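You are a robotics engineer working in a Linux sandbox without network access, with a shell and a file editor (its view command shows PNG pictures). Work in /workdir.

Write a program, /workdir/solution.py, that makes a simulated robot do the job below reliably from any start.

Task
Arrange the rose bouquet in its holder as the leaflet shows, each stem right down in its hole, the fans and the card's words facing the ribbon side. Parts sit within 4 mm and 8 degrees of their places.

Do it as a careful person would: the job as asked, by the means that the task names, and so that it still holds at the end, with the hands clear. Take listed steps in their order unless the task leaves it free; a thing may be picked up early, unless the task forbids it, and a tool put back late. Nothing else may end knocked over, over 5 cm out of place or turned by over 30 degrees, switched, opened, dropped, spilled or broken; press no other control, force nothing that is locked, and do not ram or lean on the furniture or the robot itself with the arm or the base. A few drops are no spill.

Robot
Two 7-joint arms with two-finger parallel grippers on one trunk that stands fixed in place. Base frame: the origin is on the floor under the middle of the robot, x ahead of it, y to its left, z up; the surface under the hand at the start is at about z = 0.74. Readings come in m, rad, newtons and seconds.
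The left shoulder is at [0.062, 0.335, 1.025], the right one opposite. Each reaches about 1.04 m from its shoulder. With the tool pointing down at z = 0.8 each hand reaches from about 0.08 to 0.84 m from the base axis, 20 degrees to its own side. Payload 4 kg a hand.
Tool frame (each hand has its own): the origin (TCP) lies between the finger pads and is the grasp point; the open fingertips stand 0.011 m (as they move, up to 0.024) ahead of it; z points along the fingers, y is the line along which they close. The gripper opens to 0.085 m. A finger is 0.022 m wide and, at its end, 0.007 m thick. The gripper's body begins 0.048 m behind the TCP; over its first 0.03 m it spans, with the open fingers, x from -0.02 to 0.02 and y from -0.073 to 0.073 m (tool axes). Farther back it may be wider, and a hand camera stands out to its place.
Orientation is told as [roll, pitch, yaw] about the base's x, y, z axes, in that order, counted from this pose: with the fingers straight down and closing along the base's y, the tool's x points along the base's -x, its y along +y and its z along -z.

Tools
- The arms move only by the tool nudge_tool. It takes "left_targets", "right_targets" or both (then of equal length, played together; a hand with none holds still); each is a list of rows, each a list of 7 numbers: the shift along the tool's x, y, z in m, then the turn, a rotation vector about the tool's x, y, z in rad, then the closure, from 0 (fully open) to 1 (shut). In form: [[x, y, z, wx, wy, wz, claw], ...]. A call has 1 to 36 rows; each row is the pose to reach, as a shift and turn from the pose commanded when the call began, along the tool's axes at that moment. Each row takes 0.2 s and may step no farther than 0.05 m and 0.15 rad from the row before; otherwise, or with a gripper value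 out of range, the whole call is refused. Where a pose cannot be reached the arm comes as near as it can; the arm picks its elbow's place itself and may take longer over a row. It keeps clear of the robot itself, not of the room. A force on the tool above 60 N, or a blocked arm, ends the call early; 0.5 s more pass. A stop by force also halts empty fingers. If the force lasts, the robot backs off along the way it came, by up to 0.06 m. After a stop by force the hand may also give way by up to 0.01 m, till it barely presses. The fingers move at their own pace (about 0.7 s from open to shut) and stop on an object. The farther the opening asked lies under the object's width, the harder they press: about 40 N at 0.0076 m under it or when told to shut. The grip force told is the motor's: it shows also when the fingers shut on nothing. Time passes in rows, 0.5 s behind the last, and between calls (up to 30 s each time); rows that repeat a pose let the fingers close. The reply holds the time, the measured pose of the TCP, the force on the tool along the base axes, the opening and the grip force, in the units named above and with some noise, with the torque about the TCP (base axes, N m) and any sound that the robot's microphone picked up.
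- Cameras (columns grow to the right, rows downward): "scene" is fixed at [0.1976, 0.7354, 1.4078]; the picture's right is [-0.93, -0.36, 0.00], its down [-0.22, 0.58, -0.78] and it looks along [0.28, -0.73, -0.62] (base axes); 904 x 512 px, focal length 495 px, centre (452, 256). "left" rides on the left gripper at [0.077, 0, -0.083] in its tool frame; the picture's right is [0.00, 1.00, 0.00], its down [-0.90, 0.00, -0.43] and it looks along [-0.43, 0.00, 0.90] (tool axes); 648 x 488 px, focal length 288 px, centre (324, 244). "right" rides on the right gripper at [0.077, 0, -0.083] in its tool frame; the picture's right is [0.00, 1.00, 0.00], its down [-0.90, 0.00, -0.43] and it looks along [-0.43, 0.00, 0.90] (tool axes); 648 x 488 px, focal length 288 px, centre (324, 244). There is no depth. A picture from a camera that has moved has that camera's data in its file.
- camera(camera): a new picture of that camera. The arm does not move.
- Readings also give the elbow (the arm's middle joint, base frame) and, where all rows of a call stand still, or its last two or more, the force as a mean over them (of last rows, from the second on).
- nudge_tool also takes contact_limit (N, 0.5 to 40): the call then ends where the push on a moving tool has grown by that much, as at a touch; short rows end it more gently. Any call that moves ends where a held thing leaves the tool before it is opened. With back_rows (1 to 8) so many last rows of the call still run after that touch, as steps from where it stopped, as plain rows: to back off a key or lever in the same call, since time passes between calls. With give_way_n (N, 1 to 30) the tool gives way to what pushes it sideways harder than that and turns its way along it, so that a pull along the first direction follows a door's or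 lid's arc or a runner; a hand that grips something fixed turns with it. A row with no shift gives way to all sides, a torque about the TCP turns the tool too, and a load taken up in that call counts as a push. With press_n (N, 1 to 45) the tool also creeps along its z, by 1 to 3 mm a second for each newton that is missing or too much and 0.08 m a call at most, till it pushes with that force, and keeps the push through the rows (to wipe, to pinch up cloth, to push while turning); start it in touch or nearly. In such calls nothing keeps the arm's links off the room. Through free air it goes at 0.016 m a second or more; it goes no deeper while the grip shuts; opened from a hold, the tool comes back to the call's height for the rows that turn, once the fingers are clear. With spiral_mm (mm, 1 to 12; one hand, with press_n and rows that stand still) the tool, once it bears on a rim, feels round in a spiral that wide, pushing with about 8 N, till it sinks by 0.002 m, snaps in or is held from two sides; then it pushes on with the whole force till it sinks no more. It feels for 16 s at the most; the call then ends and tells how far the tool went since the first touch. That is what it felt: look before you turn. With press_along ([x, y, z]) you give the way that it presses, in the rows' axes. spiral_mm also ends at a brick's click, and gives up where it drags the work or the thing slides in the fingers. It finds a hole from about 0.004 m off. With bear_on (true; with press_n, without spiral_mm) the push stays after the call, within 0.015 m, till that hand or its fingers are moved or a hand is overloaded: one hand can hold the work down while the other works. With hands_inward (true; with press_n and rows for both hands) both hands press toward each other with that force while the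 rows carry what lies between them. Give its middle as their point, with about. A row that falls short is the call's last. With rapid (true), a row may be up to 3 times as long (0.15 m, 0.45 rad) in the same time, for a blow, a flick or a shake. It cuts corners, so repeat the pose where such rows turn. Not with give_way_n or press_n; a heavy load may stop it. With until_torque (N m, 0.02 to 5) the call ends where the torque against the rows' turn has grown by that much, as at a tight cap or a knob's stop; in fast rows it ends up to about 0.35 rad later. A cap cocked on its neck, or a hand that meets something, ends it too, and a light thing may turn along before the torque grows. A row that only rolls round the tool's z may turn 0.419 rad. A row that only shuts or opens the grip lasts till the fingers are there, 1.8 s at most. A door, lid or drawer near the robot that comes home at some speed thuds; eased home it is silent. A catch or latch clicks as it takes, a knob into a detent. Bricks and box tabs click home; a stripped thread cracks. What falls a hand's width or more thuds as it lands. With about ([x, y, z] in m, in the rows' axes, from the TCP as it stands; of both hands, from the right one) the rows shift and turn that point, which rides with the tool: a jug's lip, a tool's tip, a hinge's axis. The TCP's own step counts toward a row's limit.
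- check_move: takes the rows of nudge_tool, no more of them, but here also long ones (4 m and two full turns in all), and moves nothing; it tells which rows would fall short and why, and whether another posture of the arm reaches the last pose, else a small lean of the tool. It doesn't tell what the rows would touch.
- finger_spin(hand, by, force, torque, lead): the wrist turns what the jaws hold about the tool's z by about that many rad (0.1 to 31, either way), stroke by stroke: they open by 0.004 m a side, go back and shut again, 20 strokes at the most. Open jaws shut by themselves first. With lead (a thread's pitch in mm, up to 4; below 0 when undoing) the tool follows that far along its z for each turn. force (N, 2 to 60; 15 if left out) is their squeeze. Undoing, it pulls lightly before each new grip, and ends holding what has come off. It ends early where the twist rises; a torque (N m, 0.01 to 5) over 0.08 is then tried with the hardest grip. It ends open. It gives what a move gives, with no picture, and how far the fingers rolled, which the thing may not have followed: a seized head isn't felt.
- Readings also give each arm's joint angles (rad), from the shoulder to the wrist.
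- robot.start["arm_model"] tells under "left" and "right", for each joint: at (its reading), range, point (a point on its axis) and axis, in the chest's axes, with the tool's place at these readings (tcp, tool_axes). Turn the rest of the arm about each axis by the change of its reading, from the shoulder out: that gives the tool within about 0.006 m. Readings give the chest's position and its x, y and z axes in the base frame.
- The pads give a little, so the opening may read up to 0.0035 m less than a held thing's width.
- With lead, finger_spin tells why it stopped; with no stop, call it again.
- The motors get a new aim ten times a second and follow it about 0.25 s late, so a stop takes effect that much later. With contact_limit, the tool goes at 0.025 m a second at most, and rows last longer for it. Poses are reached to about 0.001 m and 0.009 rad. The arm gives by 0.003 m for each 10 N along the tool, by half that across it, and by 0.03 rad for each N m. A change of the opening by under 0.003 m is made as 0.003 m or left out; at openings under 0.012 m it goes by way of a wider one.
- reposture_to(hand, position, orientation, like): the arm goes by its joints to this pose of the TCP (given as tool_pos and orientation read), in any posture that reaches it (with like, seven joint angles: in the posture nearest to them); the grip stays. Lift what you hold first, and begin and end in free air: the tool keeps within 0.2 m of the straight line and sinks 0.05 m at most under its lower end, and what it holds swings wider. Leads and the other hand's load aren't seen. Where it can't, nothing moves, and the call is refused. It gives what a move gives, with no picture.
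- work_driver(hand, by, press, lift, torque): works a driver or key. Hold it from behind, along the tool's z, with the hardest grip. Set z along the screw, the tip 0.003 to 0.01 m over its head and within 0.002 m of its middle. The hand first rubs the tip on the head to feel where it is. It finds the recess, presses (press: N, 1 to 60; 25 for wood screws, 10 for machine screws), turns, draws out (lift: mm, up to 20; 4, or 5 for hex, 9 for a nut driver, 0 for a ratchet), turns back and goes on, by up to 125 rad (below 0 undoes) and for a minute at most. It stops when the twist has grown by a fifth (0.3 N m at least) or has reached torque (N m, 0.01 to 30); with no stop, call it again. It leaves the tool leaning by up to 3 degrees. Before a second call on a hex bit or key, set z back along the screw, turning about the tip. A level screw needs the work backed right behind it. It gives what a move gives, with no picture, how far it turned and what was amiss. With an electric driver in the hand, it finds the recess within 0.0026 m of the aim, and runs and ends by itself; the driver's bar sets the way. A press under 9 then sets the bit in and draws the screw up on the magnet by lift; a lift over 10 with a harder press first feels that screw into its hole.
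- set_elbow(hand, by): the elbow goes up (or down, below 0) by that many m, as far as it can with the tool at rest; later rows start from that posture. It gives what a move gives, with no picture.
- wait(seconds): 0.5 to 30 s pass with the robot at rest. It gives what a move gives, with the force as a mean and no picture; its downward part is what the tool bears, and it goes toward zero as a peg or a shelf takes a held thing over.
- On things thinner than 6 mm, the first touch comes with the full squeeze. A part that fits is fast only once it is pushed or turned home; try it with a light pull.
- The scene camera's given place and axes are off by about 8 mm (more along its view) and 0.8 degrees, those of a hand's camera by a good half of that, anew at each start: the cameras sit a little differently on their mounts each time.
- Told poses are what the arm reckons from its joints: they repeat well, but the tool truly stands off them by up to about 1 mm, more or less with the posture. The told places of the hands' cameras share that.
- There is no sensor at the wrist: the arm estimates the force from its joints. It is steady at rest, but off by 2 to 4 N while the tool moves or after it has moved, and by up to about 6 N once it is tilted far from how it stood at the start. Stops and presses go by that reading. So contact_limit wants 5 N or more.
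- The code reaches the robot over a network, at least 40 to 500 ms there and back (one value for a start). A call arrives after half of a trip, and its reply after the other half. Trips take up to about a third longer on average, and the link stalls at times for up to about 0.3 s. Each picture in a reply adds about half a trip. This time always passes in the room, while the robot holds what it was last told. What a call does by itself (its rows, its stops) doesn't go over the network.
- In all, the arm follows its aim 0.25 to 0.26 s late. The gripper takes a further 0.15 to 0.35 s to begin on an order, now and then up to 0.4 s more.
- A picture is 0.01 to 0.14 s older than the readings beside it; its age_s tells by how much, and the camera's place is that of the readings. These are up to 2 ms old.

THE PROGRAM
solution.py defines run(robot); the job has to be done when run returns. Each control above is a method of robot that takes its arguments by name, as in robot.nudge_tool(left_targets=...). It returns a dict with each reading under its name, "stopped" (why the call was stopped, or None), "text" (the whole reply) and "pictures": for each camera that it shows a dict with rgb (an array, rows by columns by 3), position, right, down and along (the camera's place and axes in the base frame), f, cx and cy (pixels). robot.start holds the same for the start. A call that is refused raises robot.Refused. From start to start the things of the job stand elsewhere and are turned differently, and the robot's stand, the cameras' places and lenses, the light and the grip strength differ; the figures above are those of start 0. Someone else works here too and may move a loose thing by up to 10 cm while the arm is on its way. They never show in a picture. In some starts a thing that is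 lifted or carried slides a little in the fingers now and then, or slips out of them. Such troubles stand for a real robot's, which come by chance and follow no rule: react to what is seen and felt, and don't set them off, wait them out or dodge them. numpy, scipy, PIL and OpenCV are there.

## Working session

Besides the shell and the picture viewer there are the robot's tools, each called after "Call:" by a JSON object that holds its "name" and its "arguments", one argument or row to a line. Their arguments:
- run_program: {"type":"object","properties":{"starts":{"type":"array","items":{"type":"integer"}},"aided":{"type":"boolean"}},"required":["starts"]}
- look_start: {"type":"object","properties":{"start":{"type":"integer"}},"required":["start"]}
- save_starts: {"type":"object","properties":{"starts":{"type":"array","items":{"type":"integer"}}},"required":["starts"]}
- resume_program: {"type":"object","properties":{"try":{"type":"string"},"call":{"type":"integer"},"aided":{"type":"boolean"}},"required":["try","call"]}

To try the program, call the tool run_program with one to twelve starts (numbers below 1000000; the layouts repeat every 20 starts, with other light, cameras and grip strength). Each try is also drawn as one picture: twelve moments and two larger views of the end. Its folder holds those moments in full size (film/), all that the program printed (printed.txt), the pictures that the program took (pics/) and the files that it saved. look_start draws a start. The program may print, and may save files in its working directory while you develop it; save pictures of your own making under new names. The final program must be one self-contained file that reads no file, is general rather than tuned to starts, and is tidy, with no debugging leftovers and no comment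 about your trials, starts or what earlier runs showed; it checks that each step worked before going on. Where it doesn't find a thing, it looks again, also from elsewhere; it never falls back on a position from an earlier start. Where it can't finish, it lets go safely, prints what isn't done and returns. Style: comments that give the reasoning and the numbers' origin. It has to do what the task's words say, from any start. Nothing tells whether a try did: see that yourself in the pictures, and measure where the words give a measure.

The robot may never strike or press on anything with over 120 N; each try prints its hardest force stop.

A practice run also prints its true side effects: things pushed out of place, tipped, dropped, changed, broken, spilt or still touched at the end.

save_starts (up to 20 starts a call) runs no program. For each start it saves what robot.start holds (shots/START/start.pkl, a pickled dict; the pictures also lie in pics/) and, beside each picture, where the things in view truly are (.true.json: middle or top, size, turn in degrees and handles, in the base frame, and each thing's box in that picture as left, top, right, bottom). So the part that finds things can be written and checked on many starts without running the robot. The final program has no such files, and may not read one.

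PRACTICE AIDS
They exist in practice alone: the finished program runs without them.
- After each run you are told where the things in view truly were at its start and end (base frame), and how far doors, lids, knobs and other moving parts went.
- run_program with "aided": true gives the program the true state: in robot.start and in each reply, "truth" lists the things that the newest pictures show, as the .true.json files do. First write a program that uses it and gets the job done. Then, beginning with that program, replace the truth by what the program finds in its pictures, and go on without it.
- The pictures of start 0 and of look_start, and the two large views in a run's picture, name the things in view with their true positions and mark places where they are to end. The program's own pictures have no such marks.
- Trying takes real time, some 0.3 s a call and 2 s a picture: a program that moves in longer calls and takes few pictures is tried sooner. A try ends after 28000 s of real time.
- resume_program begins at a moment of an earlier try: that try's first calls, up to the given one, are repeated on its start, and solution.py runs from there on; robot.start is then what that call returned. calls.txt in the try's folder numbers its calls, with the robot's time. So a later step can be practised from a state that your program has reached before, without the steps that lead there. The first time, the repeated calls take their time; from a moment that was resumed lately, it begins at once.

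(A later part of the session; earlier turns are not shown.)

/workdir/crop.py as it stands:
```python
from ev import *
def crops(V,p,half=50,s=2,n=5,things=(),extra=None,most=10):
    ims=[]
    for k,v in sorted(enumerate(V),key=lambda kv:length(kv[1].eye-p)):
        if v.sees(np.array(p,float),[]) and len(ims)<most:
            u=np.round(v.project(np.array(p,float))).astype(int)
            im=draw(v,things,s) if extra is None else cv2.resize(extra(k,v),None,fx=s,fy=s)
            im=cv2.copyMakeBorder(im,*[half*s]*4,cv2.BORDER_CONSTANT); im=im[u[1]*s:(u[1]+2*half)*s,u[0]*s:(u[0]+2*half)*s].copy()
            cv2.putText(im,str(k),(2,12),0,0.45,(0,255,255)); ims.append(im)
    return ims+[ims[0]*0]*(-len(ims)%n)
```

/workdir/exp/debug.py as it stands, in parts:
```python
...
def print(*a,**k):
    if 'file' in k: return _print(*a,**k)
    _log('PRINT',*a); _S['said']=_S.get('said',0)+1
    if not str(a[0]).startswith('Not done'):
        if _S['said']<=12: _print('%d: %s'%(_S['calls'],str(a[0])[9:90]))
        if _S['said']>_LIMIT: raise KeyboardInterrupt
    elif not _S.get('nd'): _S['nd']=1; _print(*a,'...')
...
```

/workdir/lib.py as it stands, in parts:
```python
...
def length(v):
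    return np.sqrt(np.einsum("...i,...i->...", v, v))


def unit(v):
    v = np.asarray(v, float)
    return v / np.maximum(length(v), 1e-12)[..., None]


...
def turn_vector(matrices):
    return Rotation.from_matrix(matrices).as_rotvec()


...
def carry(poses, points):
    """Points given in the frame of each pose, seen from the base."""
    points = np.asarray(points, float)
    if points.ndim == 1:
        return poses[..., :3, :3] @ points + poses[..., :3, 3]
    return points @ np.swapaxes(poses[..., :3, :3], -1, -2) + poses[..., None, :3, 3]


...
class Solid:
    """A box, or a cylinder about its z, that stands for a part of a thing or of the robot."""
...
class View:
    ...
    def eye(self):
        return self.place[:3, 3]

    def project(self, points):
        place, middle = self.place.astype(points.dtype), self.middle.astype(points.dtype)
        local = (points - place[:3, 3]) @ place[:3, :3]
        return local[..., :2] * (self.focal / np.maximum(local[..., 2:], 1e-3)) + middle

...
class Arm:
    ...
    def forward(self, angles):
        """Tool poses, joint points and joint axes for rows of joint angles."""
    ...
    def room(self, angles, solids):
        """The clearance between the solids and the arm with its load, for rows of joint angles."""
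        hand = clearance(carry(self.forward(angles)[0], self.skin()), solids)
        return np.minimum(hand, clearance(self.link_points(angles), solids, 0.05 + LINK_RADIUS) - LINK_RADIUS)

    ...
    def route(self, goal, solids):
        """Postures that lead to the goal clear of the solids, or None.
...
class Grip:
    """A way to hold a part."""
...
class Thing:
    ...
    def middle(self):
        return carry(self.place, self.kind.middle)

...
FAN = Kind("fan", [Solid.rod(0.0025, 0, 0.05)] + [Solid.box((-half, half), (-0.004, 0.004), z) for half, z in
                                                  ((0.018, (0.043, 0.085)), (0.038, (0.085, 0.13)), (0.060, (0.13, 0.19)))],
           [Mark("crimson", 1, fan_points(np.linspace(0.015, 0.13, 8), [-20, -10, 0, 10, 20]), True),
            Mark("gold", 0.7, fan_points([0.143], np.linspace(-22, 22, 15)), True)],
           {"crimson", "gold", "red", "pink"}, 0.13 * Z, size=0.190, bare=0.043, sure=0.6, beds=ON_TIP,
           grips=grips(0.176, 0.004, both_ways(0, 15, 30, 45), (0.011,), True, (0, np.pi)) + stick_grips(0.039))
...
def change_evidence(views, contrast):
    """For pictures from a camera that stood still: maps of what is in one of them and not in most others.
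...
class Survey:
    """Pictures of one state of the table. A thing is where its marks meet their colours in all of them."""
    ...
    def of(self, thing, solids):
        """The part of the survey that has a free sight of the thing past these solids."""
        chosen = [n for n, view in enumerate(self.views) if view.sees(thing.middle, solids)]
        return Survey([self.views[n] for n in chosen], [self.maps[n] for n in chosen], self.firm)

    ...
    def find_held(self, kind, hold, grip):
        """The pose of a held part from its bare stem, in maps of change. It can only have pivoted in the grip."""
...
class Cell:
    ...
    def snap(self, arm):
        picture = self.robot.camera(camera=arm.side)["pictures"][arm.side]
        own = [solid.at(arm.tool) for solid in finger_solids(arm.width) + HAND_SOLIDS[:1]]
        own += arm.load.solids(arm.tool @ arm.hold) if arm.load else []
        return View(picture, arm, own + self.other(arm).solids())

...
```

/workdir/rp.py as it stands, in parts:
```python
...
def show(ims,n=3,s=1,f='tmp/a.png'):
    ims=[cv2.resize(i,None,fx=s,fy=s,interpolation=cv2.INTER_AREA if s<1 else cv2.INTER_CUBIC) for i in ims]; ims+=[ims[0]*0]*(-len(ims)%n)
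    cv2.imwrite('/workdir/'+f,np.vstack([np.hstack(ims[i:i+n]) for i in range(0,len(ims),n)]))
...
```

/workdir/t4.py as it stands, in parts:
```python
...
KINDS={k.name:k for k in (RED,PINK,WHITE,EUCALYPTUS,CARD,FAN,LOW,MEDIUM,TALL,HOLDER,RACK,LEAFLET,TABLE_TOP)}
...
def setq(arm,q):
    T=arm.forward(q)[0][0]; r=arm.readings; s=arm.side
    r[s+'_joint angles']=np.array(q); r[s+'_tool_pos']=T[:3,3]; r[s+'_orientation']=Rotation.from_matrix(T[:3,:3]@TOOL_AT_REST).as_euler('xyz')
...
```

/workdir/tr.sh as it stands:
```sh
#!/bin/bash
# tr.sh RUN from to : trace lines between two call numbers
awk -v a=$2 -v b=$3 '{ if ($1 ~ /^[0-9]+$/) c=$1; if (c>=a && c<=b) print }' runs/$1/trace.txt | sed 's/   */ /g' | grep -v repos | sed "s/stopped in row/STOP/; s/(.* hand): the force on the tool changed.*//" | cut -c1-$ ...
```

View /workdir/tmp/a.png

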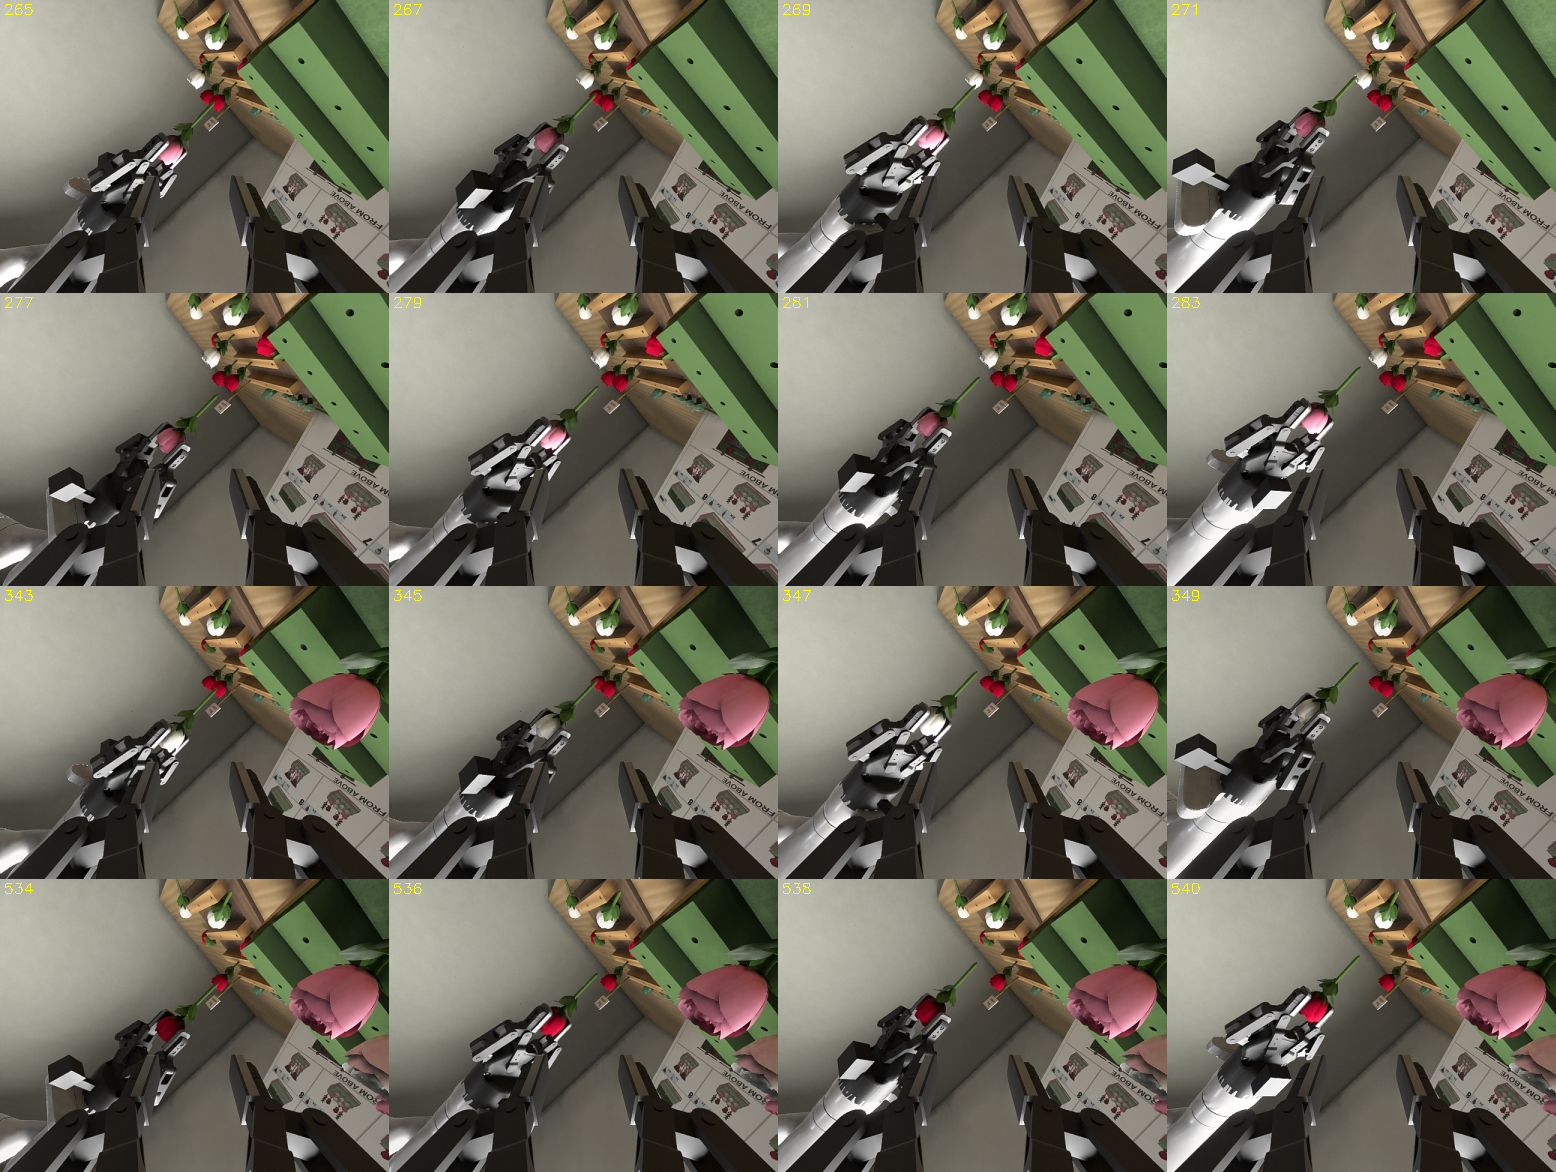

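```bash
cd /workdir; python3 - <<'EOF'
from crop import *
r=Run('022_start106'); ims=[]
for c in (271,283,349,540,987):
    l=r.get('gauge',c); V=r.of(l); kind=KINDS[l['kind']]
    for v,t in zip(V,l['told']): v.told=t
    M=change_evidence(V,0.45)
    for v,m in zip(V,M):
        u=np.round(v.project(carry(l['hold'],0.025*Z))).astype(int); h=45
        a=v.rgb[u[1]-h:u[1]+h,u[0]-h:u[0]+h,::-1]; b=cv2.cvtColor(m['change'][u[1]-h:u[1]+h,u[0]-h:u[0]+h],cv2.COLOR_GRAY2BGR)
        ims+=[a.copy(),b]
    print(c,V[0].eye.round(3),[length(v.eye-carry(l['hold'],0.025*Z)).round(3) for v in V], V[0].snap['tools'])
show(ims,8,2)
EOF
```

```text
271 [-0.154  0.191  0.074] [np.float64(0.246), np.float64(0.243), np.float64(0.245), np.float64(0.246)] {'left': array([[-0.7267,  0.661 ,  0.1868,  0.434 ],
       [-0.0153,  0.2563, -0.9665, -0.0411],
       [-0.6867, -0.7052, -0.1762,  0.9386],
       [ 0.    ,  0.    ,  0.    ,  1.    ]]), 'right': array([[-0.4491, -0.8935, -0.0027,  0.4644],
       [-0.8935,  0.4491,  0.0013, -0.1927],
       [-0.    ,  0.003 , -1.    ,  0.9721],
       [ 0.    ,  0.    ,  0.    ,  1.    ]])}
283 [0.191 0.153 0.071] [np.float64(0.245), np.float64(0.243), np.float64(0.242), np.float64(0.243)] {'left': array([[-0.7272,  0.6612,  0.1844,  0.4328],
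       [-0.0226,  0.2455, -0.9691, -0.0425],
       [-0.686 , -0.709 , -0.1636,  0.9801],
       [ 0.    ,  0.    ,  0.    ,  1.    ]]), 'right': array([[-0.8974,  0.4413,  0.0005,  0.4644],
       [ 0.4413,  0.8974, -0.0036, -0.1925],
       [-0.002 , -0.003 , -1.    ,  1.0118],
       [ 0.    ,  0.    ,  0.    ,  1.    ]])}
349 [-0.155  0.191  0.073] [np.float64(0.246), np.float64(0.244), np.float64(0.244), np.float64(0.245)] {'left': array([[-0.724 ,  0.666 ,  0.1796,  0.4331],
       [-0.0138,  0.2463, -0.9691, -0.0414],
       [-0.6896, -0.7041, -0.1692,  0.9388],
       [ 0.    ,  0.    ,  0.    ,  1.    ]]), 'right': array([[-0.4411, -0.8975, -0.0018,  0.4646],
       [-0.8975,  0.4411, -0.0036, -0.192 ],
       [ 0.004 ,  0.    , -1.    ,  0.9722],
       [ 0.    ,  0.    ,  0.    ,  1.    ]])}
540 [0.192 0.153 0.072] [np.float64(0.245), np.float64(0.245), np.float64(0.244), np.float64(0.245)] {'left': array([[-0.7267,  0.6622,  0.1828,  0.4324],
       [-0.0167,  0.2489, -0.9684, -0.0419],
       [-0.6867, -0.7068, -0.1698,  0.9403],
       [ 0.    ,  0.    ,  0.    ,  1.    ]]), 'right': array([[-0.8947,  0.4466,  0.0027,  0.4642],
       [ 0.4466,  0.8947, -0.0036, -0.1919],
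       [-0.004 , -0.002 , -1.    ,  0.9726],
       [ 0.    ,  0.    ,  0.    ,  1.    ]])}
987 [-0.183  0.222  0.006] [np.float64(0.269), np.float64(0.263), np.float64(0.325), np.float64(0.325)] {'left': array([[-0.776 ,  0.5703,  0.2694,  0.5187],
       [ 0.0217,  0.4511, -0.8922, -0.1116],
       [-0.6303, -0.6865, -0.3625,  0.9761],
       [ 0.    ,  0.    ,  0.    ,  1.    ]]), 'right': array([[-0.3389, -0.9408,  0.0022,  0.5832],
       [-0.9408,  0.3389,  0.0003, -0.2904],
       [-0.001 , -0.002 , -1.    ,  0.9612],
       [ 0.    ,  0.    ,  0.    ,  1.    ]])}
```

View /workdir/tmp/a.png

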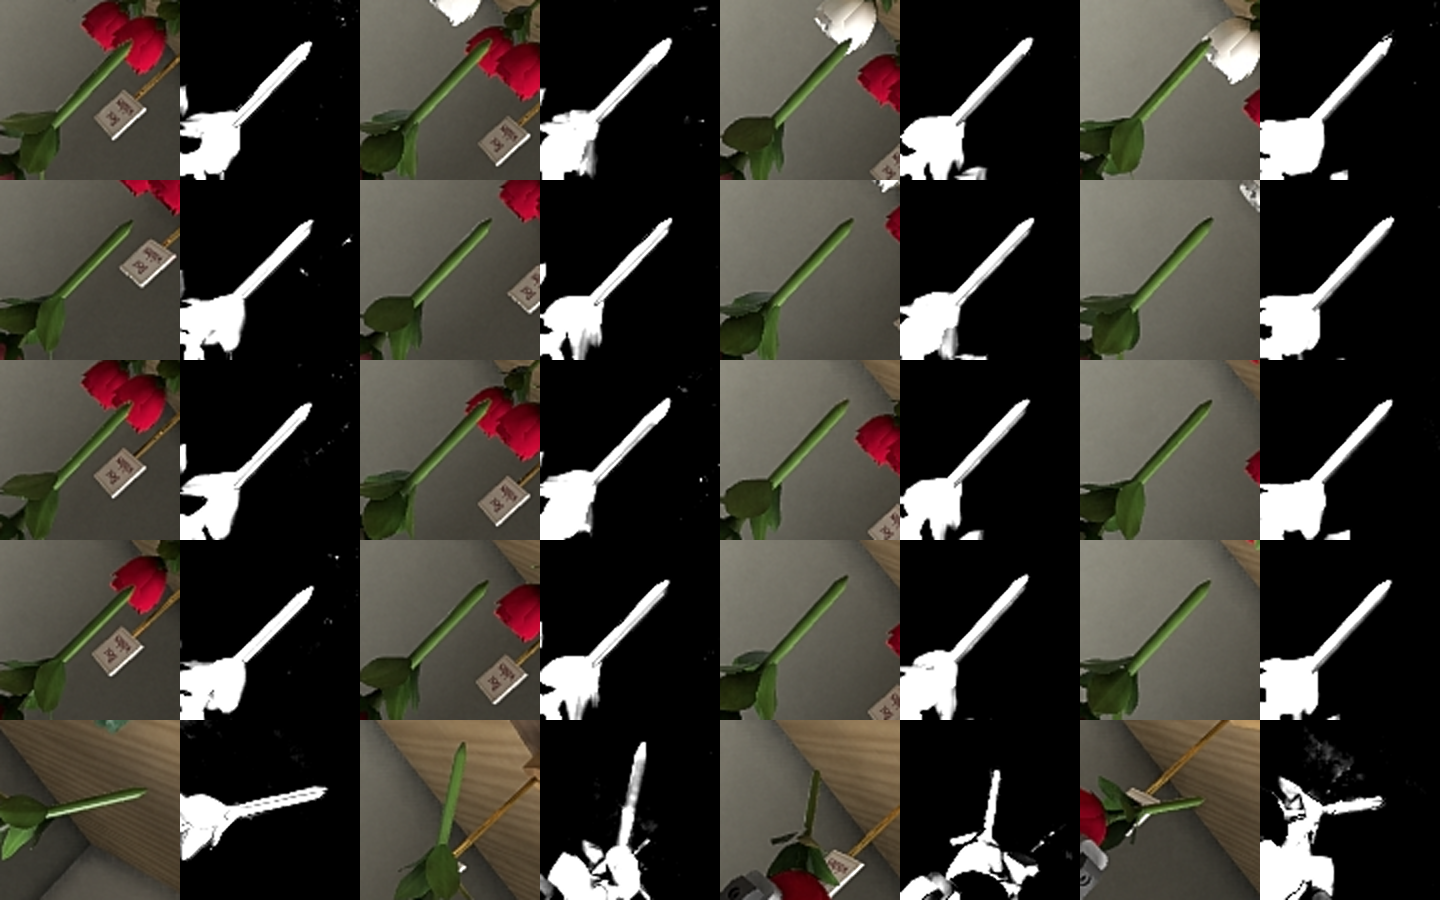

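```bash
cd /workdir; cat > c4.py <<'EOF'
from crop import *
for name in sys.argv[1:]:
  r=Run(name); out=[]
  for l in r.all('gauge'):
    V=r.of(l); kind=KINDS[l['kind']]
    for v,t in zip(V,l['told']): v.told=t
    M=change_evidence(V,0.27 if kind is FAN else 0.45); m0=V[0].middle.copy()
    ax=V[0].project(np.array([[0,0,0.05],[0,0,0.1]])); n=unit(ax[1]-ax[0])[::-1]*[1,-1]
    res=[]
    for k in range(-6,7):
        for v in V: v.middle=m0+k*n
        f=Survey(V,M).find_held(kind,l['hold'],Grip(l['grip'],0,0,True)); res.append(f.score)
    res=np.array(res); out.append(f"{V[0].arm.side[0]}{np.average(np.arange(-6,7),weights=np.maximum(res,0)**6+1e-9):+.1f}/{res.max():.2f}")
  print(name,' '.join(out))
  print({a.side:(a.mount[:3,3]*1e3).round(1).tolist()+(turn_vector(a.mount[:3,:3])*1e3).round(1).tolist() for a in (r.c.left,r.c.right)})
EOF
cat par.sh; ./par.sh c4.py 022_start106 022_start107 022_start108 022_start120 022_start122 021_start101
```

```text
#!/bin/bash
# par.sh script args... : two processes, sorted output
s=$1; shift; a=(); b=(); i=0
for x in "$@"; do if ((i++%2)); then b+=($x); else a+=($x); fi; done
python3 $s "${a[@]}" > tmp/p1.txt 2>&1 & sleep 2; python3 $s "${b[@]}" > tmp/p2.txt 2>&1; wait; cat tmp/p1.txt tmp/p2.txt | sort -s -k1,1
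021_start101 l-1.0/0.93 l-1.3/0.93 l-0.3/0.93 l-0.7/0.93 l-1.0/0.93 l-1.5/0.93 l-1.1/0.93 l-1.0/0.93 l-1.0/0.93 l-1.0/0.93 l-0.2/0.93 l-0.4/0.93 l-0.5/0.93 l-1.0/0.93 l-1.0/0.93 l-1.1/0.93 l-1.0/0.93 l-1.0/0.93 l-1.7/0.89 l-1.6/0.93
022_start106 l+2.7/0.93 l+3.0/0.93 l+2.2/0.93 l+3.1/0.93 l+3.1/0.93 l+3.0/0.93 l+3.5/0.93 l+3.2/0.93 l+3.1/0.93 l+2.7/0.93 l+2.8/0.93 l+2.7/0.86 l+3.2/0.93 l+3.6/0.93 l+3.0/0.93 l+3.4/0.93 l+2.1/0.92 l+2.5/0.93 l+2.9/0.93 l+2.4/0.92
022_start107 l+1.0/0.93 l+0.9/0.93 l+1.0/0.93 l+1.0/0.93 l+0.4/0.93 l-0.4/0.93 l+1.0/0.93 l+0.5/0.93 l+1.0/0.93 l+0.1/0.93 l+0.6/0.93 l+0.6/0.93 l+0.5/0.93 r-0.0/-0.00
022_start108 l+1.5/0.93 l+1.1/0.93 l+1.5/0.93 l+1.5/0.93 l+1.1/0.93 l+1.8/0.93 l+1.0/0.93 l+0.7/0.93 l+2.5/0.91 l+1.9/0.93 l+1.1/0.93 l+1.4/0.93 r+2.1/0.91 l+1.5/0.93 r+1.5/0.93 r+1.5/0.92
022_start120 l-0.2/0.93 l+0.5/0.93 l+0.5/0.93 l+0.8/0.93 l+0.4/0.93 l+0.5/0.92 l+0.6/0.93 l+0.7/0.92 l+0.4/0.81 l+1.0/0.93 l+0.8/0.93 l+0.9/0.93 l+0.1/0.93 r-1.1/0.93
022_start122 l+0.2/0.93 l-0.1/0.93 r-1.5/0.93 l+0.6/0.93 l+0.5/0.93 l+1.5/0.93 l+0.5/0.93 l-0.5/0.93 l+1.1/0.93 r-0.9/0.93 l+0.1/0.93 l+0.6/0.93 r-0.5/0.93 r-0.5/0.92 r-0.6/0.93
{'left': [-1.5, -4.3, 5.5, -7.1, 5.9, 4.8], 'right': [-1.4, -1.3, -6.7, -0.6, -5.9, -6.4]}
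{'left': [-1.5, 2.4, 12.6, 8.6, -4.4, 4.3], 'right': [1.2, 5.5, -9.7, 6.5, -8.8, 4.7]}
{'left': [0.1, 3.9, -4.0, -1.2, -2.2, 0.2], 'right': [-1.7, -0.7, 7.2, 10.5, 12.5, 4.8]}
{'left': [0.2, 3.0, -2.7, 4.2, 4.2, -0.3], 'right': [-2.0, -0.9, -0.8, 7.7, -2.2, -5.6]}
{'left': [-2.9, -1.4, -16.8, 8.5, -7.4, -1.2], 'right': [2.3, 1.5, -4.7, 0.8, 3.9, 6.3]}
{'left': [-2.9, 2.8, 3.1, -5.5, -3.2, -2.7], 'right': [0.3, -2.4, 6.3, 1.5, 3.0, 2.9]}
```

```bash
cd /workdir; cat ed.py; ./tr.sh 022_start107 270 300; ./tr.sh 022_start107 490 520; ./tr.sh 022_start107 700 900
```

```text
def sub(f,a,b):
    f='/workdir/'+(f if '/' in f or f.endswith('.py') else 'src/'+[n for n in __import__('os').listdir('/workdir/src') if n[0]==f][0])
    s=open(f).read(); assert s.count(a)==1,(f,s.count(a),a); open(f,'w').write(s.replace(a,b))
def span(f,a,b,new):
    """replace from the start of a up to (not including) b; b=None: to the end"""
    f='/workdir/'+(f if '/' in f or f.endswith('.py') else 'src/'+[n for n in __import__('os').listdir('/workdir/src') if n[0]==f][0])
    s=open(f).read(); assert s.count(a)==1,(f,s.count(a),a); i=s.index(a); k=len(s) if b is None else s.index(b,i+1)
    open(f,'w').write(s[:i]+new+s[k:])
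 279 477.7 < follow rack moved False 0.63 pics [270, 273, 276, 279] [0.0s]
 279 477.7 > take_stock pics [270, 273, 276, 279]
 279 477.7 < take_stock 13 loose
 red r@[ 0.509 -0.252 0.802] t4 s0.92 err[ 0.3 0.8 -0.1] tt5
 white@[ 0.436 -0.257 0.802] t3 s0.89 err[ 0.4 0.1 -0.1] tt3
 pink @[ 0.39 -0.294 0.764] t83 s0.92 err[0.5 2.9 0.9] tt83
 pink @[ 0.458 -0.23 0.767] t94 s0.92 err[1.4 1.1 0.5] tt96
 red r@[ 0.545 -0.273 0.803] t168 s0.75 err[ 2.5 2.2 -2.4] tt170 [0.8s]
 279 477.7 > choose 2
 279 477.7 < choose right pink @[ 0.458 -0.23 0.767] t94 s0.92 err[1.4 1.1 0.5] tt96 slant 90 w0.041 cost 5.3 -> LAY [1.3s]
 279 477.7 > pick pink rose [ 0.4636 -0.1892 0.7785]
 280 481.7 r nudge [ 0.4364 -0.2178 0.9291] F [ 0.3 -0.4 2.1] w50.7 g0 
 284 486.9 < still_there True 0.95 pink @[ 0.458 -0.23 0.767] t94 s0.92 err[1.4 1.1 0.5] tt96 [0.1s]
 285 490.7 r nudge 6.0 [ 0.4624 -0.1874 0.7901] F [-1. -0.2 2. ] w50.7 g0 
 286 492.9 r nudge 6.0 [ 0.4632 -0.1897 0.7787] F [-0.8 1.7 1.5] w50.7 g0 
 288 496.1 r nudge [ 0.4639 -0.1899 0.7789] F [-1.4 1.8 1.8] w40.8 g43 
 289 499.8 > lay_down 
 289 499.8 NO ROUTE right
 289 499.8 NO ROUTE right
 290 506.2 r nudge 6.0 [ 0.4862 -0.2119 0.8811] F [-0.2 0.8 -0.2] w40.8 g44 
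 290 506.2 ! SETBACK lay_down no clear way for the right arm
 290 506.2 PRINT Setback: no clear way for the right arm
 290 506.2 > lay_down 
 293 515.1 r nudge 6.0 [ 0.5038 -0.5661 0.7961] F [-0.2 0.6 1.7] w40.8 g42 
 294 518.5 r nudge 6.0 [ 0.5034 -0.5661 0.779 ] F [ 0.2 -0.5 3.4] w40.8 g43 STOP 13 
 294 518.5 > let_go off [-0. 0.2 1.2] mm
 295 520.1 r nudge [ 0.5032 -0.566 0.7795] F [-1.2 0.7 3.6] w47.6 g1 
 296 523.2 < lay_down pink @[ 0.492 -0.602 0.755] t80 s1.00 [2.9s]
 296 523.2 > choose 2
 296 523.2 < choose right pink @[ 0.492 -0.602 0.755] t80 s1.00 slant -50 w0.041 cost 1.5 -> pink rose in hole 1 of the front row [2.1s]
 296 523.2 > inspect right
 490 907.5 r nudge 6.0 [ 0.3287 -0.6696 0.7683] F [-0.9 -0.4 1.6] w50.7 g0 
 492 910.4 r nudge [ 0.3286 -0.6697 0.7684] F [-0.8 -0.6 1.5] w40.3 g43 
 493 914.3 > gauge_stem 
 505 934.8 < find_held 0.00 pics [499, 501, 503, 505] [0.1s]
 505 934.8 ! SETBACK gauge_stem the stem of the pink rose is not to be seen in the hand
 505 934.8 PRINT Setback: the stem of the pink rose is not to be seen in the hand
 505 934.8 > gauge_stem 
 517 949.6 < find_held 0.93 pics [511, 513, 515, 517] [0.1s]
 517 949.6 < gauge_stem tip [-1.7 -0.6 6.2] tilt [-1.5 0.4] pink @[ 0.459 -0.192 0.955] t42 s0.00 err[ 0.1 -1.8 -1.2] tt41 [0.5s]
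 517 949.6 > seat pink rose in hole 3 of the front row goal [0.4232 0. 0.754 ]
 710 1314.4 < follow holder moved False 0.42 pics [704, 707, 710] [0.1s]
 710 1314.4 < measure_holes holde@[ 0.457 -0.069 0.775] t0 s0.54 err[ 0.9 -0.2 0. ] tt0 7:[-1.3 -0.4] 10:[ 0.5 -0.2] 11:[ 0.4 -0.2] 12:[ 0.6 -0.2] 13:[ 0.4 -0.2] 14:[ 0.4
 710 1314.4 > look_closely right white@[ 0.492 -0.602 0.755] t80 s1.00 err[-0.9 -2.6 -5.4] tt90
 722 1329.8 > take_stock pics [713, 716, 719, 722]
 722 1329.8 < take_stock 8 loose
 white@[ 0.494 -0.597 0.762] t88 s0.92 err[0.8 2.5 1.7] tt90 [0.2s]
 722 1329.8 > choose 1
 722 1329.8 < choose right white@[ 0.494 -0.597 0.762] t88 s0.92 err[0.8 2.5 1.7] tt90 slant -30 w0.041 cost 2.8 -> white rose in hole 2 of the middle row [0.7s]
 722 1329.8 > pick white rose [ 0.5036 -0.5465 0.7701]
 723 1332.4 r nudge [ 0.5068 -0.5692 0.9198] F [-0.5 1.3 1.8] w51.2 g0 
 723 1332.4 NO ROUTE right
 723 1332.4 NO ROUTE right
 724 1336.2 r nudge 6.0 [ 0.5074 -0.5684 0.9597] F [ 0.3 0.7 -0.5] w51.2 g0 
 724 1336.2 ! SETBACK pick no clear way for the right arm
 724 1336.2 PRINT Setback: no clear way for the right arm
 724 1336.2 > choose 1
 724 1336.2 < choose right white@[ 0.494 -0.597 0.762] t88 s0.92 err[0.8 2.5 1.7] tt90 slant -30 w0.041 cost 2.8 -> white rose in hole 2 of the middle row [0.8s]
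 724 1336.2 > look_closely right white@[ 0.494 -0.597 0.762] t88 s0.92 err[0.8 2.5 1.7] tt90
 736 1351.0 > take_stock pics [727, 730, 733, 736]
 736 1351.0 < take_stock 8 loose
 white@[ 0.494 -0.596 0.761] t88 s0.92 err[0.5 2.6 1.4] tt90 [0.2s]
 736 1351.0 > choose 1
 736 1351.0 < choose right white@[ 0.494 -0.596 0.761] t88 s0.92 err[0.5 2.6 1.4] tt90 slant -40 w0.041 cost 3.6 -> white rose in hole 2 of the middle row [1.4s]
 736 1351.0 > pick white rose [ 0.5014 -0.5436 0.7746]
 742 1368.8 < still_there False -0.91 white@[ 0.494 -0.596 0.761] t88 s0.92 err[0.5 2.6 1.4] tt90 [0.0s]
 742 1368.8 ! SETBACK pick the white rose is no longer where it was seen
 742 1368.8 PRINT Setback: the white rose is no longer where it was seen
 742 1368.8 > look_closely right white@[ 0.494 -0.596 0.761] t88 s0.00 err[0.5 2.6 1.4] tt90
 757 1393.3 > take_stock pics [747, 750, 754, 757]
 757 1393.3 < take_stock 8 loose
 white@[ 0.455 -0.618 0.757] t83 s0.92 err[1.3 2. 1.1] tt85 [0.2s]
 757 1393.3 > choose 1
 757 1393.3 < choose right white@[ 0.455 -0.618 0.757] t83 s0.92 err[1.3 2. 1.1] tt85 slant -90 w0.041 cost 5.1 -> LAY [1.6s]
 757 1393.3 > pick white rose [ 0.4762 -0.5856 0.7718]
 762 1400.1 < still_there True 0.83 white@[ 0.455 -0.618 0.757] t83 s0.92 err[1.3 2. 1.1] tt85 [0.0s]
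 763 1403.9 r nudge 6.0 [ 0.4755 -0.5865 0.7838] F [-1.1 0.2 1.6] w51.2 g0 
 764 1406.1 r nudge 6.0 [ 0.4762 -0.5863 0.772 ] F [-0.1 1. 2.7] w51.2 g0 
 766 1409.0 r nudge [ 0.4763 -0.5863 0.7721] F [0. 1. 2.7] w41.6 g43 
 767 1412.9 > lay_down 
 770 1418.1 r nudge 6.0 [ 0.5001 -0.5649 0.7913] F [-0.9 0.9 2.1] w41.6 g43 
 771 1421.4 r nudge 6.0 [ 0.4998 -0.5649 0.7738] F [-1.2 1.4 5.7] w41.6 g43 
 771 1421.4 > let_go off [ 0. -0.2 0.4] mm
 772 1423.5 r nudge [ 0.4998 -0.565 0.7739] F [-0.6 0.7 1.7] w47.6 g0 
 773 1426.3 < lay_down white@[ 0.492 -0.602 0.755] t80 s1.00 err[-0.9 -2.6 -5.4] tt90 [1.1s]
 773 1426.3 > choose 1
 773 1426.3 < choose right white@[ 0.492 -0.602 0.755] t80 s1.00 err[-0.9 -2.6 -5.4] tt90 slant -40 w0.041 cost 2.5 -> white rose in hole 2 of the middle row [0.8s]
 773 1426.3 > look_closely right white@[ 0.492 -0.602 0.755] t80 s1.00 err[-0.9 -2.6 -5.4] tt90
 785 1441.2 > take_stock pics [776, 779, 782, 785]
 785 1441.2 < take_stock 8 loose
 white@[ 0.493 -0.602 0.757] t83 s0.92 err[0.4 1.5 1.5] tt85 [0.2s]
 785 1441.2 > choose 1
 785 1441.2 < choose right white@[ 0.493 -0.602 0.757] t83 s0.92 err[0.4 1.5 1.5] tt85 slant -30 w0.041 cost 3.5 -> white rose in hole 2 of the middle row [1.4s]
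 785 1441.2 > pick white rose [ 0.5024 -0.5562 0.7668]
 786 1444.5 r nudge [ 0.5073 -0.5685 0.9198] F [0.9 1.5 0.2] w51.5 g0 
 786 1444.5 NO ROUTE right
 786 1444.5 NO ROUTE right
 787 1448.3 r nudge 6.0 [ 0.5072 -0.5683 0.9598] F [-0.9 1.3 0.7] w51.5 g0 
 787 1448.3 ! SETBACK pick no clear way for the right arm
 787 1448.3 PRINT Setback: no clear way for the right arm
 787 1448.3 > choose 1
 787 1448.3 < choose right white@[ 0.493 -0.602 0.757] t83 s0.92 err[0.4 1.5 1.5] tt85 slant -30 w0.041 cost 3.5 -> white rose in hole 2 of the middle row [1.5s]
 787 1448.3 > look_closely right white@[ 0.493 -0.602 0.757] t83 s0.92 err[0.4 1.5 1.5] tt85
 801 1469.7 > take_stock pics [791, 794, 798, 801]
 801 1469.7 < take_stock 8 loose
 white@[ 0.493 -0.601 0.758] t83 s0.92 err[0.2 1.7 1.5] tt85 [0.2s]
 801 1469.7 > choose 1
 801 1469.7 < choose right white@[ 0.493 -0.601 0.758] t83 s0.92 err[0.2 1.7 1.5] tt85 slant -30 w0.041 cost 3.3 -> white rose in hole 2 of the middle row [0.7s]
 801 1469.7 > pick white rose [ 0.5021 -0.5519 0.7699]
 802 1472.3 NO ROUTE right
 802 1472.3 NO ROUTE right
 803 1476.1 r nudge 6.0 [ 0.4755 -0.6058 0.9617] F [-0.6 0.8 1.2] w51.5 g0 
 803 1476.1 ! SETBACK pick no clear way for the right arm
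 803 1476.1 PRINT Setback: no clear way for the right arm
 803 1476.1 > choose 1
 803 1476.1 < choose right white@[ 0.493 -0.601 0.758] t83 s0.92 err[0.2 1.7 1.5] tt85 slant -30 w0.041 cost 3.3 -> white rose in hole 2 of the middle row [0.8s]
 803 1476.1 > look_closely right white@[ 0.493 -0.601 0.758] t83 s0.92 err[0.2 1.7 1.5] tt85
 815 1490.2 > take_stock pics [806, 809, 812, 815]
 815 1490.2 < take_stock 8 loose
 white@[ 0.493 -0.602 0.758] t83 s0.92 err[0.3 1.5 1.5] tt85 [0.2s]
 815 1490.2 > choose 1
 815 1490.2 < choose right white@[ 0.493 -0.602 0.758] t83 s0.92 err[0.3 1.5 1.5] tt85 slant -40 w0.041 cost 2.7 -> white rose in hole 2 of the middle row [0.8s]
 815 1490.2 > pick white rose [ 0.5034 -0.5505 0.7754]
 822 1501.7 < still_there True 0.99 white@[ 0.493 -0.602 0.758] t83 s0.92 err[0.3 1.5 1.5] tt85 [0.0s]
 823 1505.4 r nudge 6.0 [ 0.5044 -0.542 0.7842] F [-0.7 2. 1.4] w51.5 g0 
 824 1507.7 r nudge 6.0 [ 0.5036 -0.5504 0.7751] F [0.4 1. 1.5] w51.5 g0 
 826 1510.4 r nudge [ 0.5037 -0.5503 0.7752] F [0.3 1. 1.5] w41.6 g44 
 827 1514.2 > gauge_stem 
 839 1534.2 < find_held 0.93 pics [833, 835, 837, 839] [0.1s]
 839 1534.2 < gauge_stem tip [-0.1 2.3 -1.5] tilt [ 1.3 -1.5] white@[ 0.388 -0.195 0.935] t41 s0.00 err[-1.3 1.4 -3.6] tt40 [0.7s]
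 839 1534.2 > seat white rose in hole 2 of the middle row goal [ 0.4855 -0.0686 0.774 ]
 845 1545.0 < follow holder moved False 0.23 pics [845] [0.1s]
 846 1551.1 r nudge 6.0 [ 0.4722 -0.0647 0.926 ] F [-0.1 -0.5 2.2] w40.3 g41 
 847 1552.1 r nudge 6.0 [ 0.4722 -0.0646 0.9261] F [-0.1 -0.5 2.3] w40.3 g40 
 849 1557.4 r nudge 6.0 [ 0.472 -0.0644 0.9067] F [-1.6 0.2 2.8] w40.3 g40 
 850 1562.0 r nudge 7.0 [ 0.4722 -0.0644 0.878 ] F [-1.6 0.9 3.1] w40.3 g40 STOP 20 
 851 1563.1 > let_go off [ 0.7 -0.4 -4.1] mm
 852 1564.8 r nudge [ 0.4728 -0.0647 0.8788] F [-0.6 -0.3 2.2] w46.8 g0 
 853 1567.8 > choose 2
 853 1567.8 < choose right red r@[ 0.616 -0.399 0.775] t103 s0.79 err[3.2 1. 1.5] tt105 slant 90 w0.041 cost 2.8 -> LAY [2.8s]
 853 1567.8 > look_closely right red r@[ 0.616 -0.399 0.775] t103 s0.79 err[3.2 1. 1.5] tt105
 865 1588.7 < follow rack moved False 0.61 pics [856, 859, 862, 865] [0.0s]
 865 1588.7 > take_stock pics [856, 859, 862, 865]
 865 1588.7 < take_stock 7 loose
 red r@[ 0.615 -0.4 0.773] t104 s0.89 err[1.7 0.3 0.1] tt105
 eucal@[ 0.651 -0.329 0.764] t102 s0.93 err[ 0.6 0. -0.9] tt101 [0.3s]
 865 1588.7 > choose 1
 865 1588.7 < choose right red r@[ 0.615 -0.4 0.773] t104 s0.89 err[1.7 0.3 0.1] tt105 slant 90 w0.041 cost 3.1 -> LAY [0.6s]
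 865 1588.7 > pick red rose [ 0.6549 -0.3905 0.7729]
 866 1591.5 r nudge [ 0.5576 -0.3278 0.9054] F [0.7 1.8 1.7] w50.7 g0 
 870 1598.0 < still_there True 0.97 red r@[ 0.615 -0.4 0.773] t104 s0.89 err[1.7 0.3 0.1] tt105 [0.0s]
 871 1601.7 r nudge 6.0 [ 0.6573 -0.3894 0.7843] F [0.2 2.1 2.6] w50.7 g0 
 872 1604.0 r nudge 6.0 [ 0.655 -0.3902 0.773 ] F [-0.9 -0.1 2.4] w50.7 g0 
 874 1606.7 r nudge [ 0.6551 -0.3902 0.773 ] F [-0.9 -0.1 2.3] w41.6 g43 
 875 1610.4 > lay_down 
 875 1610.4 NO ROUTE right
 875 1610.4 NO ROUTE right
 876 1616.5 r nudge 6.0 [ 0.655 -0.3913 0.8837] F [-1.8 1.3 0.6] w41.6 g43 
 876 1616.5 ! SETBACK lay_down no clear way for the right arm
 876 1616.5 PRINT Setback: no clear way for the right arm
 876 1616.5 > lay_down 
 876 1616.5 NO ROUTE right
 876 1616.5 NO ROUTE right
 877 1622.7 r nudge 6.0 [ 0.655 -0.3912 0.9232] F [-0.6 0. 0.7] w41.6 g43 
 877 1622.7 ! SETBACK lay_down no clear way for the right arm
 877 1622.7 PRINT Setback: no clear way for the right arm
 877 1622.7 > lay_down 
 880 1632.1 r nudge 6.0 [ 0.5 -0.5648 0.7915] F [-1.5 0.6 2.2] w41.6 g43 
 881 1635.3 r nudge 6.0 [ 0.4995 -0.5645 0.7745] F [-0.8 0.4 7.3] w41.6 g43 
 881 1635.3 > let_go off [-0.3 0.2 1.1] mm
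 882 1637.4 r nudge [ 0.4994 -0.5645 0.7747] F [-0.1 -0.4 1.8] w46.3 g0 
 883 1640.3 < lay_down red r@[ 0.492 -0.602 0.755] t80 s1.00 err[-0.9 1.4 -1.4] tt85 [3.2s]
 883 1640.3 > choose 2
 883 1640.3 < choose right red r@[ 0.492 -0.602 0.755] t80 s1.00 err[-0.9 1.4 -1.4] tt85 slant -50 w0.041 cost 1.5 -> red rose in hole 2 of the back row [2.7s]
 883 1640.3 > inspect right
 894 1662.0 < follow holder moved False 0.38 pics [887, 890, 894] [0.1s]
 894 1662.0 < measure_holes holde@[ 0.457 -0.069 0.775] t0 s0.54 err[0.8 0.1 0. ] tt0 10:[ 0.3 -0. ] 11:[ 0.2 -0.1] 12:[0.4 0. ] 13:[ 0.1 -0.2] 14:[ 0.3 -0. ] 15:[ 0. -0.
 894 1662.0 > look_closely right red r@[ 0.492 -0.602 0.755] t80 s1.00 err[ 2.1 -1.6 -6.4] tt90
```

```bash
cd /workdir; cat t7.py | head -40; cat > c5.py <<'EOF'
from crop import *
import time
for name in sys.argv[1:]:
  r=Run(name); last=None
  for l in r.all('route'):
    if l['call']==last: continue
    last=l['call']
    a=getattr(r.c,l['side']); setq(a,l['q']); a.readings[a.side+'_gripper_width']=l['width']
    a.load=l['load'] and Thing(KINDS[l['load']],np.eye(4)); a.hold=l['hold']
    S=[Solid(*s) for s in l['solids']]; t0=time.time(); w=a.route(l['goal'],S)
    T=a.forward([l['q'],l['goal']])[0]
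    print(name,l['call'],l['side'],l['load'],'q',l['q'].round(2),'->',l['goal'].round(2),'room',(a.room(np.array([l['q'],l['goal']]),S)*1e3).round(0),T[0,:3,3].round(2),T[1,:3,3].round(2),None if w is None else (len(w),(a.room(w,S).min()*1e3).round()),'%.1fs'%(time.time()-t0))
EOF
python3 c5.py 022_start107 022_start108 022_start109 022_start120 022_start106 022_start122 | cut -c1-250 | head -50
```

```text
from t4 import *
def stream(f):
    out=[]
    with open(f,'rb') as h:
        while True:
            try: out.append(pickle.load(h))
            except Exception: return out
if __name__=='__main__':
    L=stream('runs/016_start28/log.pkl')
    st=[l for l in L if l['what']=='choose'][-1]['state']
    print(st['furn'][0])
    ims=[]
    for k in (8,0,3,5):
        s=pickle.load(open(f'shots/{k}/start.pkl','rb')); ims.append(bgr(s['pictures']['scene']['rgb']))
    cv2.imwrite('tmp/a.png',np.vstack([np.hstack(ims[:2]),np.hstack(ims[2:])]))
022_start107 289 right pink rose q [ 0.27  0.55 -0.11  1.89  0.29  0.67  0.81] -> [-0.57  0.89 -0.05  1.23 -0.04  1.32  1.93] room [-8. 22.] [ 0.49 -0.21  0.84] [ 0.5  -0.57  0.83] None 0.6s
022_start107 723 right None q [-0.43  0.65 -0.23  1.44  0.49  1.22  1.06] -> [ 0.31  1.02  0.21  1.66  0.88  1.1  -2.67] room [42.  7.] [ 0.51 -0.57  0.92] [ 0.51 -0.5   0.8 ] None 0.7s
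022_start107 786 right None q [-0.5   0.66 -0.35  1.44  0.56  1.24  1.02] -> [ 0.15  0.95 -0.01  1.77 -2.04 -1.1   0.17] room [40. 11.] [ 0.51 -0.57  0.92] [ 0.51 -0.51  0.8 ] None 0.7s
022_start107 802 right None q [-0.76  0.53  0.05  1.62 -0.42  0.99 -1.46] -> [ 0.16  0.94 -0.01  1.8  -2.02 -1.09  0.1 ] room [50.  8.] [ 0.48 -0.61  0.92] [ 0.5 -0.5  0.8] None 0.7s
022_start107 875 right red rose q [-0.05  1.05 -0.03  0.82  0.14  1.5   0.23] -> [-0.66  0.74 -0.11  1.56 -0.11  0.91  2.01] room [ 4. 29.] [ 0.66 -0.39  0.84] [ 0.5  -0.56  0.82] None 0.4s
022_start107 876 right red rose q [-0.05  1.02 -0.03  0.76  0.14  1.6   0.24] -> [-0.66  0.74 -0.11  1.56 -0.11  0.91  2.01] room [ 1. 29.] [ 0.66 -0.39  0.88] [ 0.5  -0.56  0.82] None 0.4s
022_start108 373 right None q [-0.66  0.42 -0.01  1.83 -0.4   0.76 -1.86] -> [-1.16  0.82 -0.01  2.22  1.56 -0.88 -0.  ] room [50. 15.] [ 0.49 -0.54  0.92] [ 0.43 -0.57  0.81] None 1.0s
022_start108 394 right None q [-1.44  0.8  -0.32  2.21  1.68 -0.66 -0.08] -> [-0.81  0.52 -0.05  1.84 -0.53  0.84 -0.12] room [ 8. 28.] [ 0.41 -0.58  0.82] [ 0.46 -0.54  0.88] None 0.8s
```

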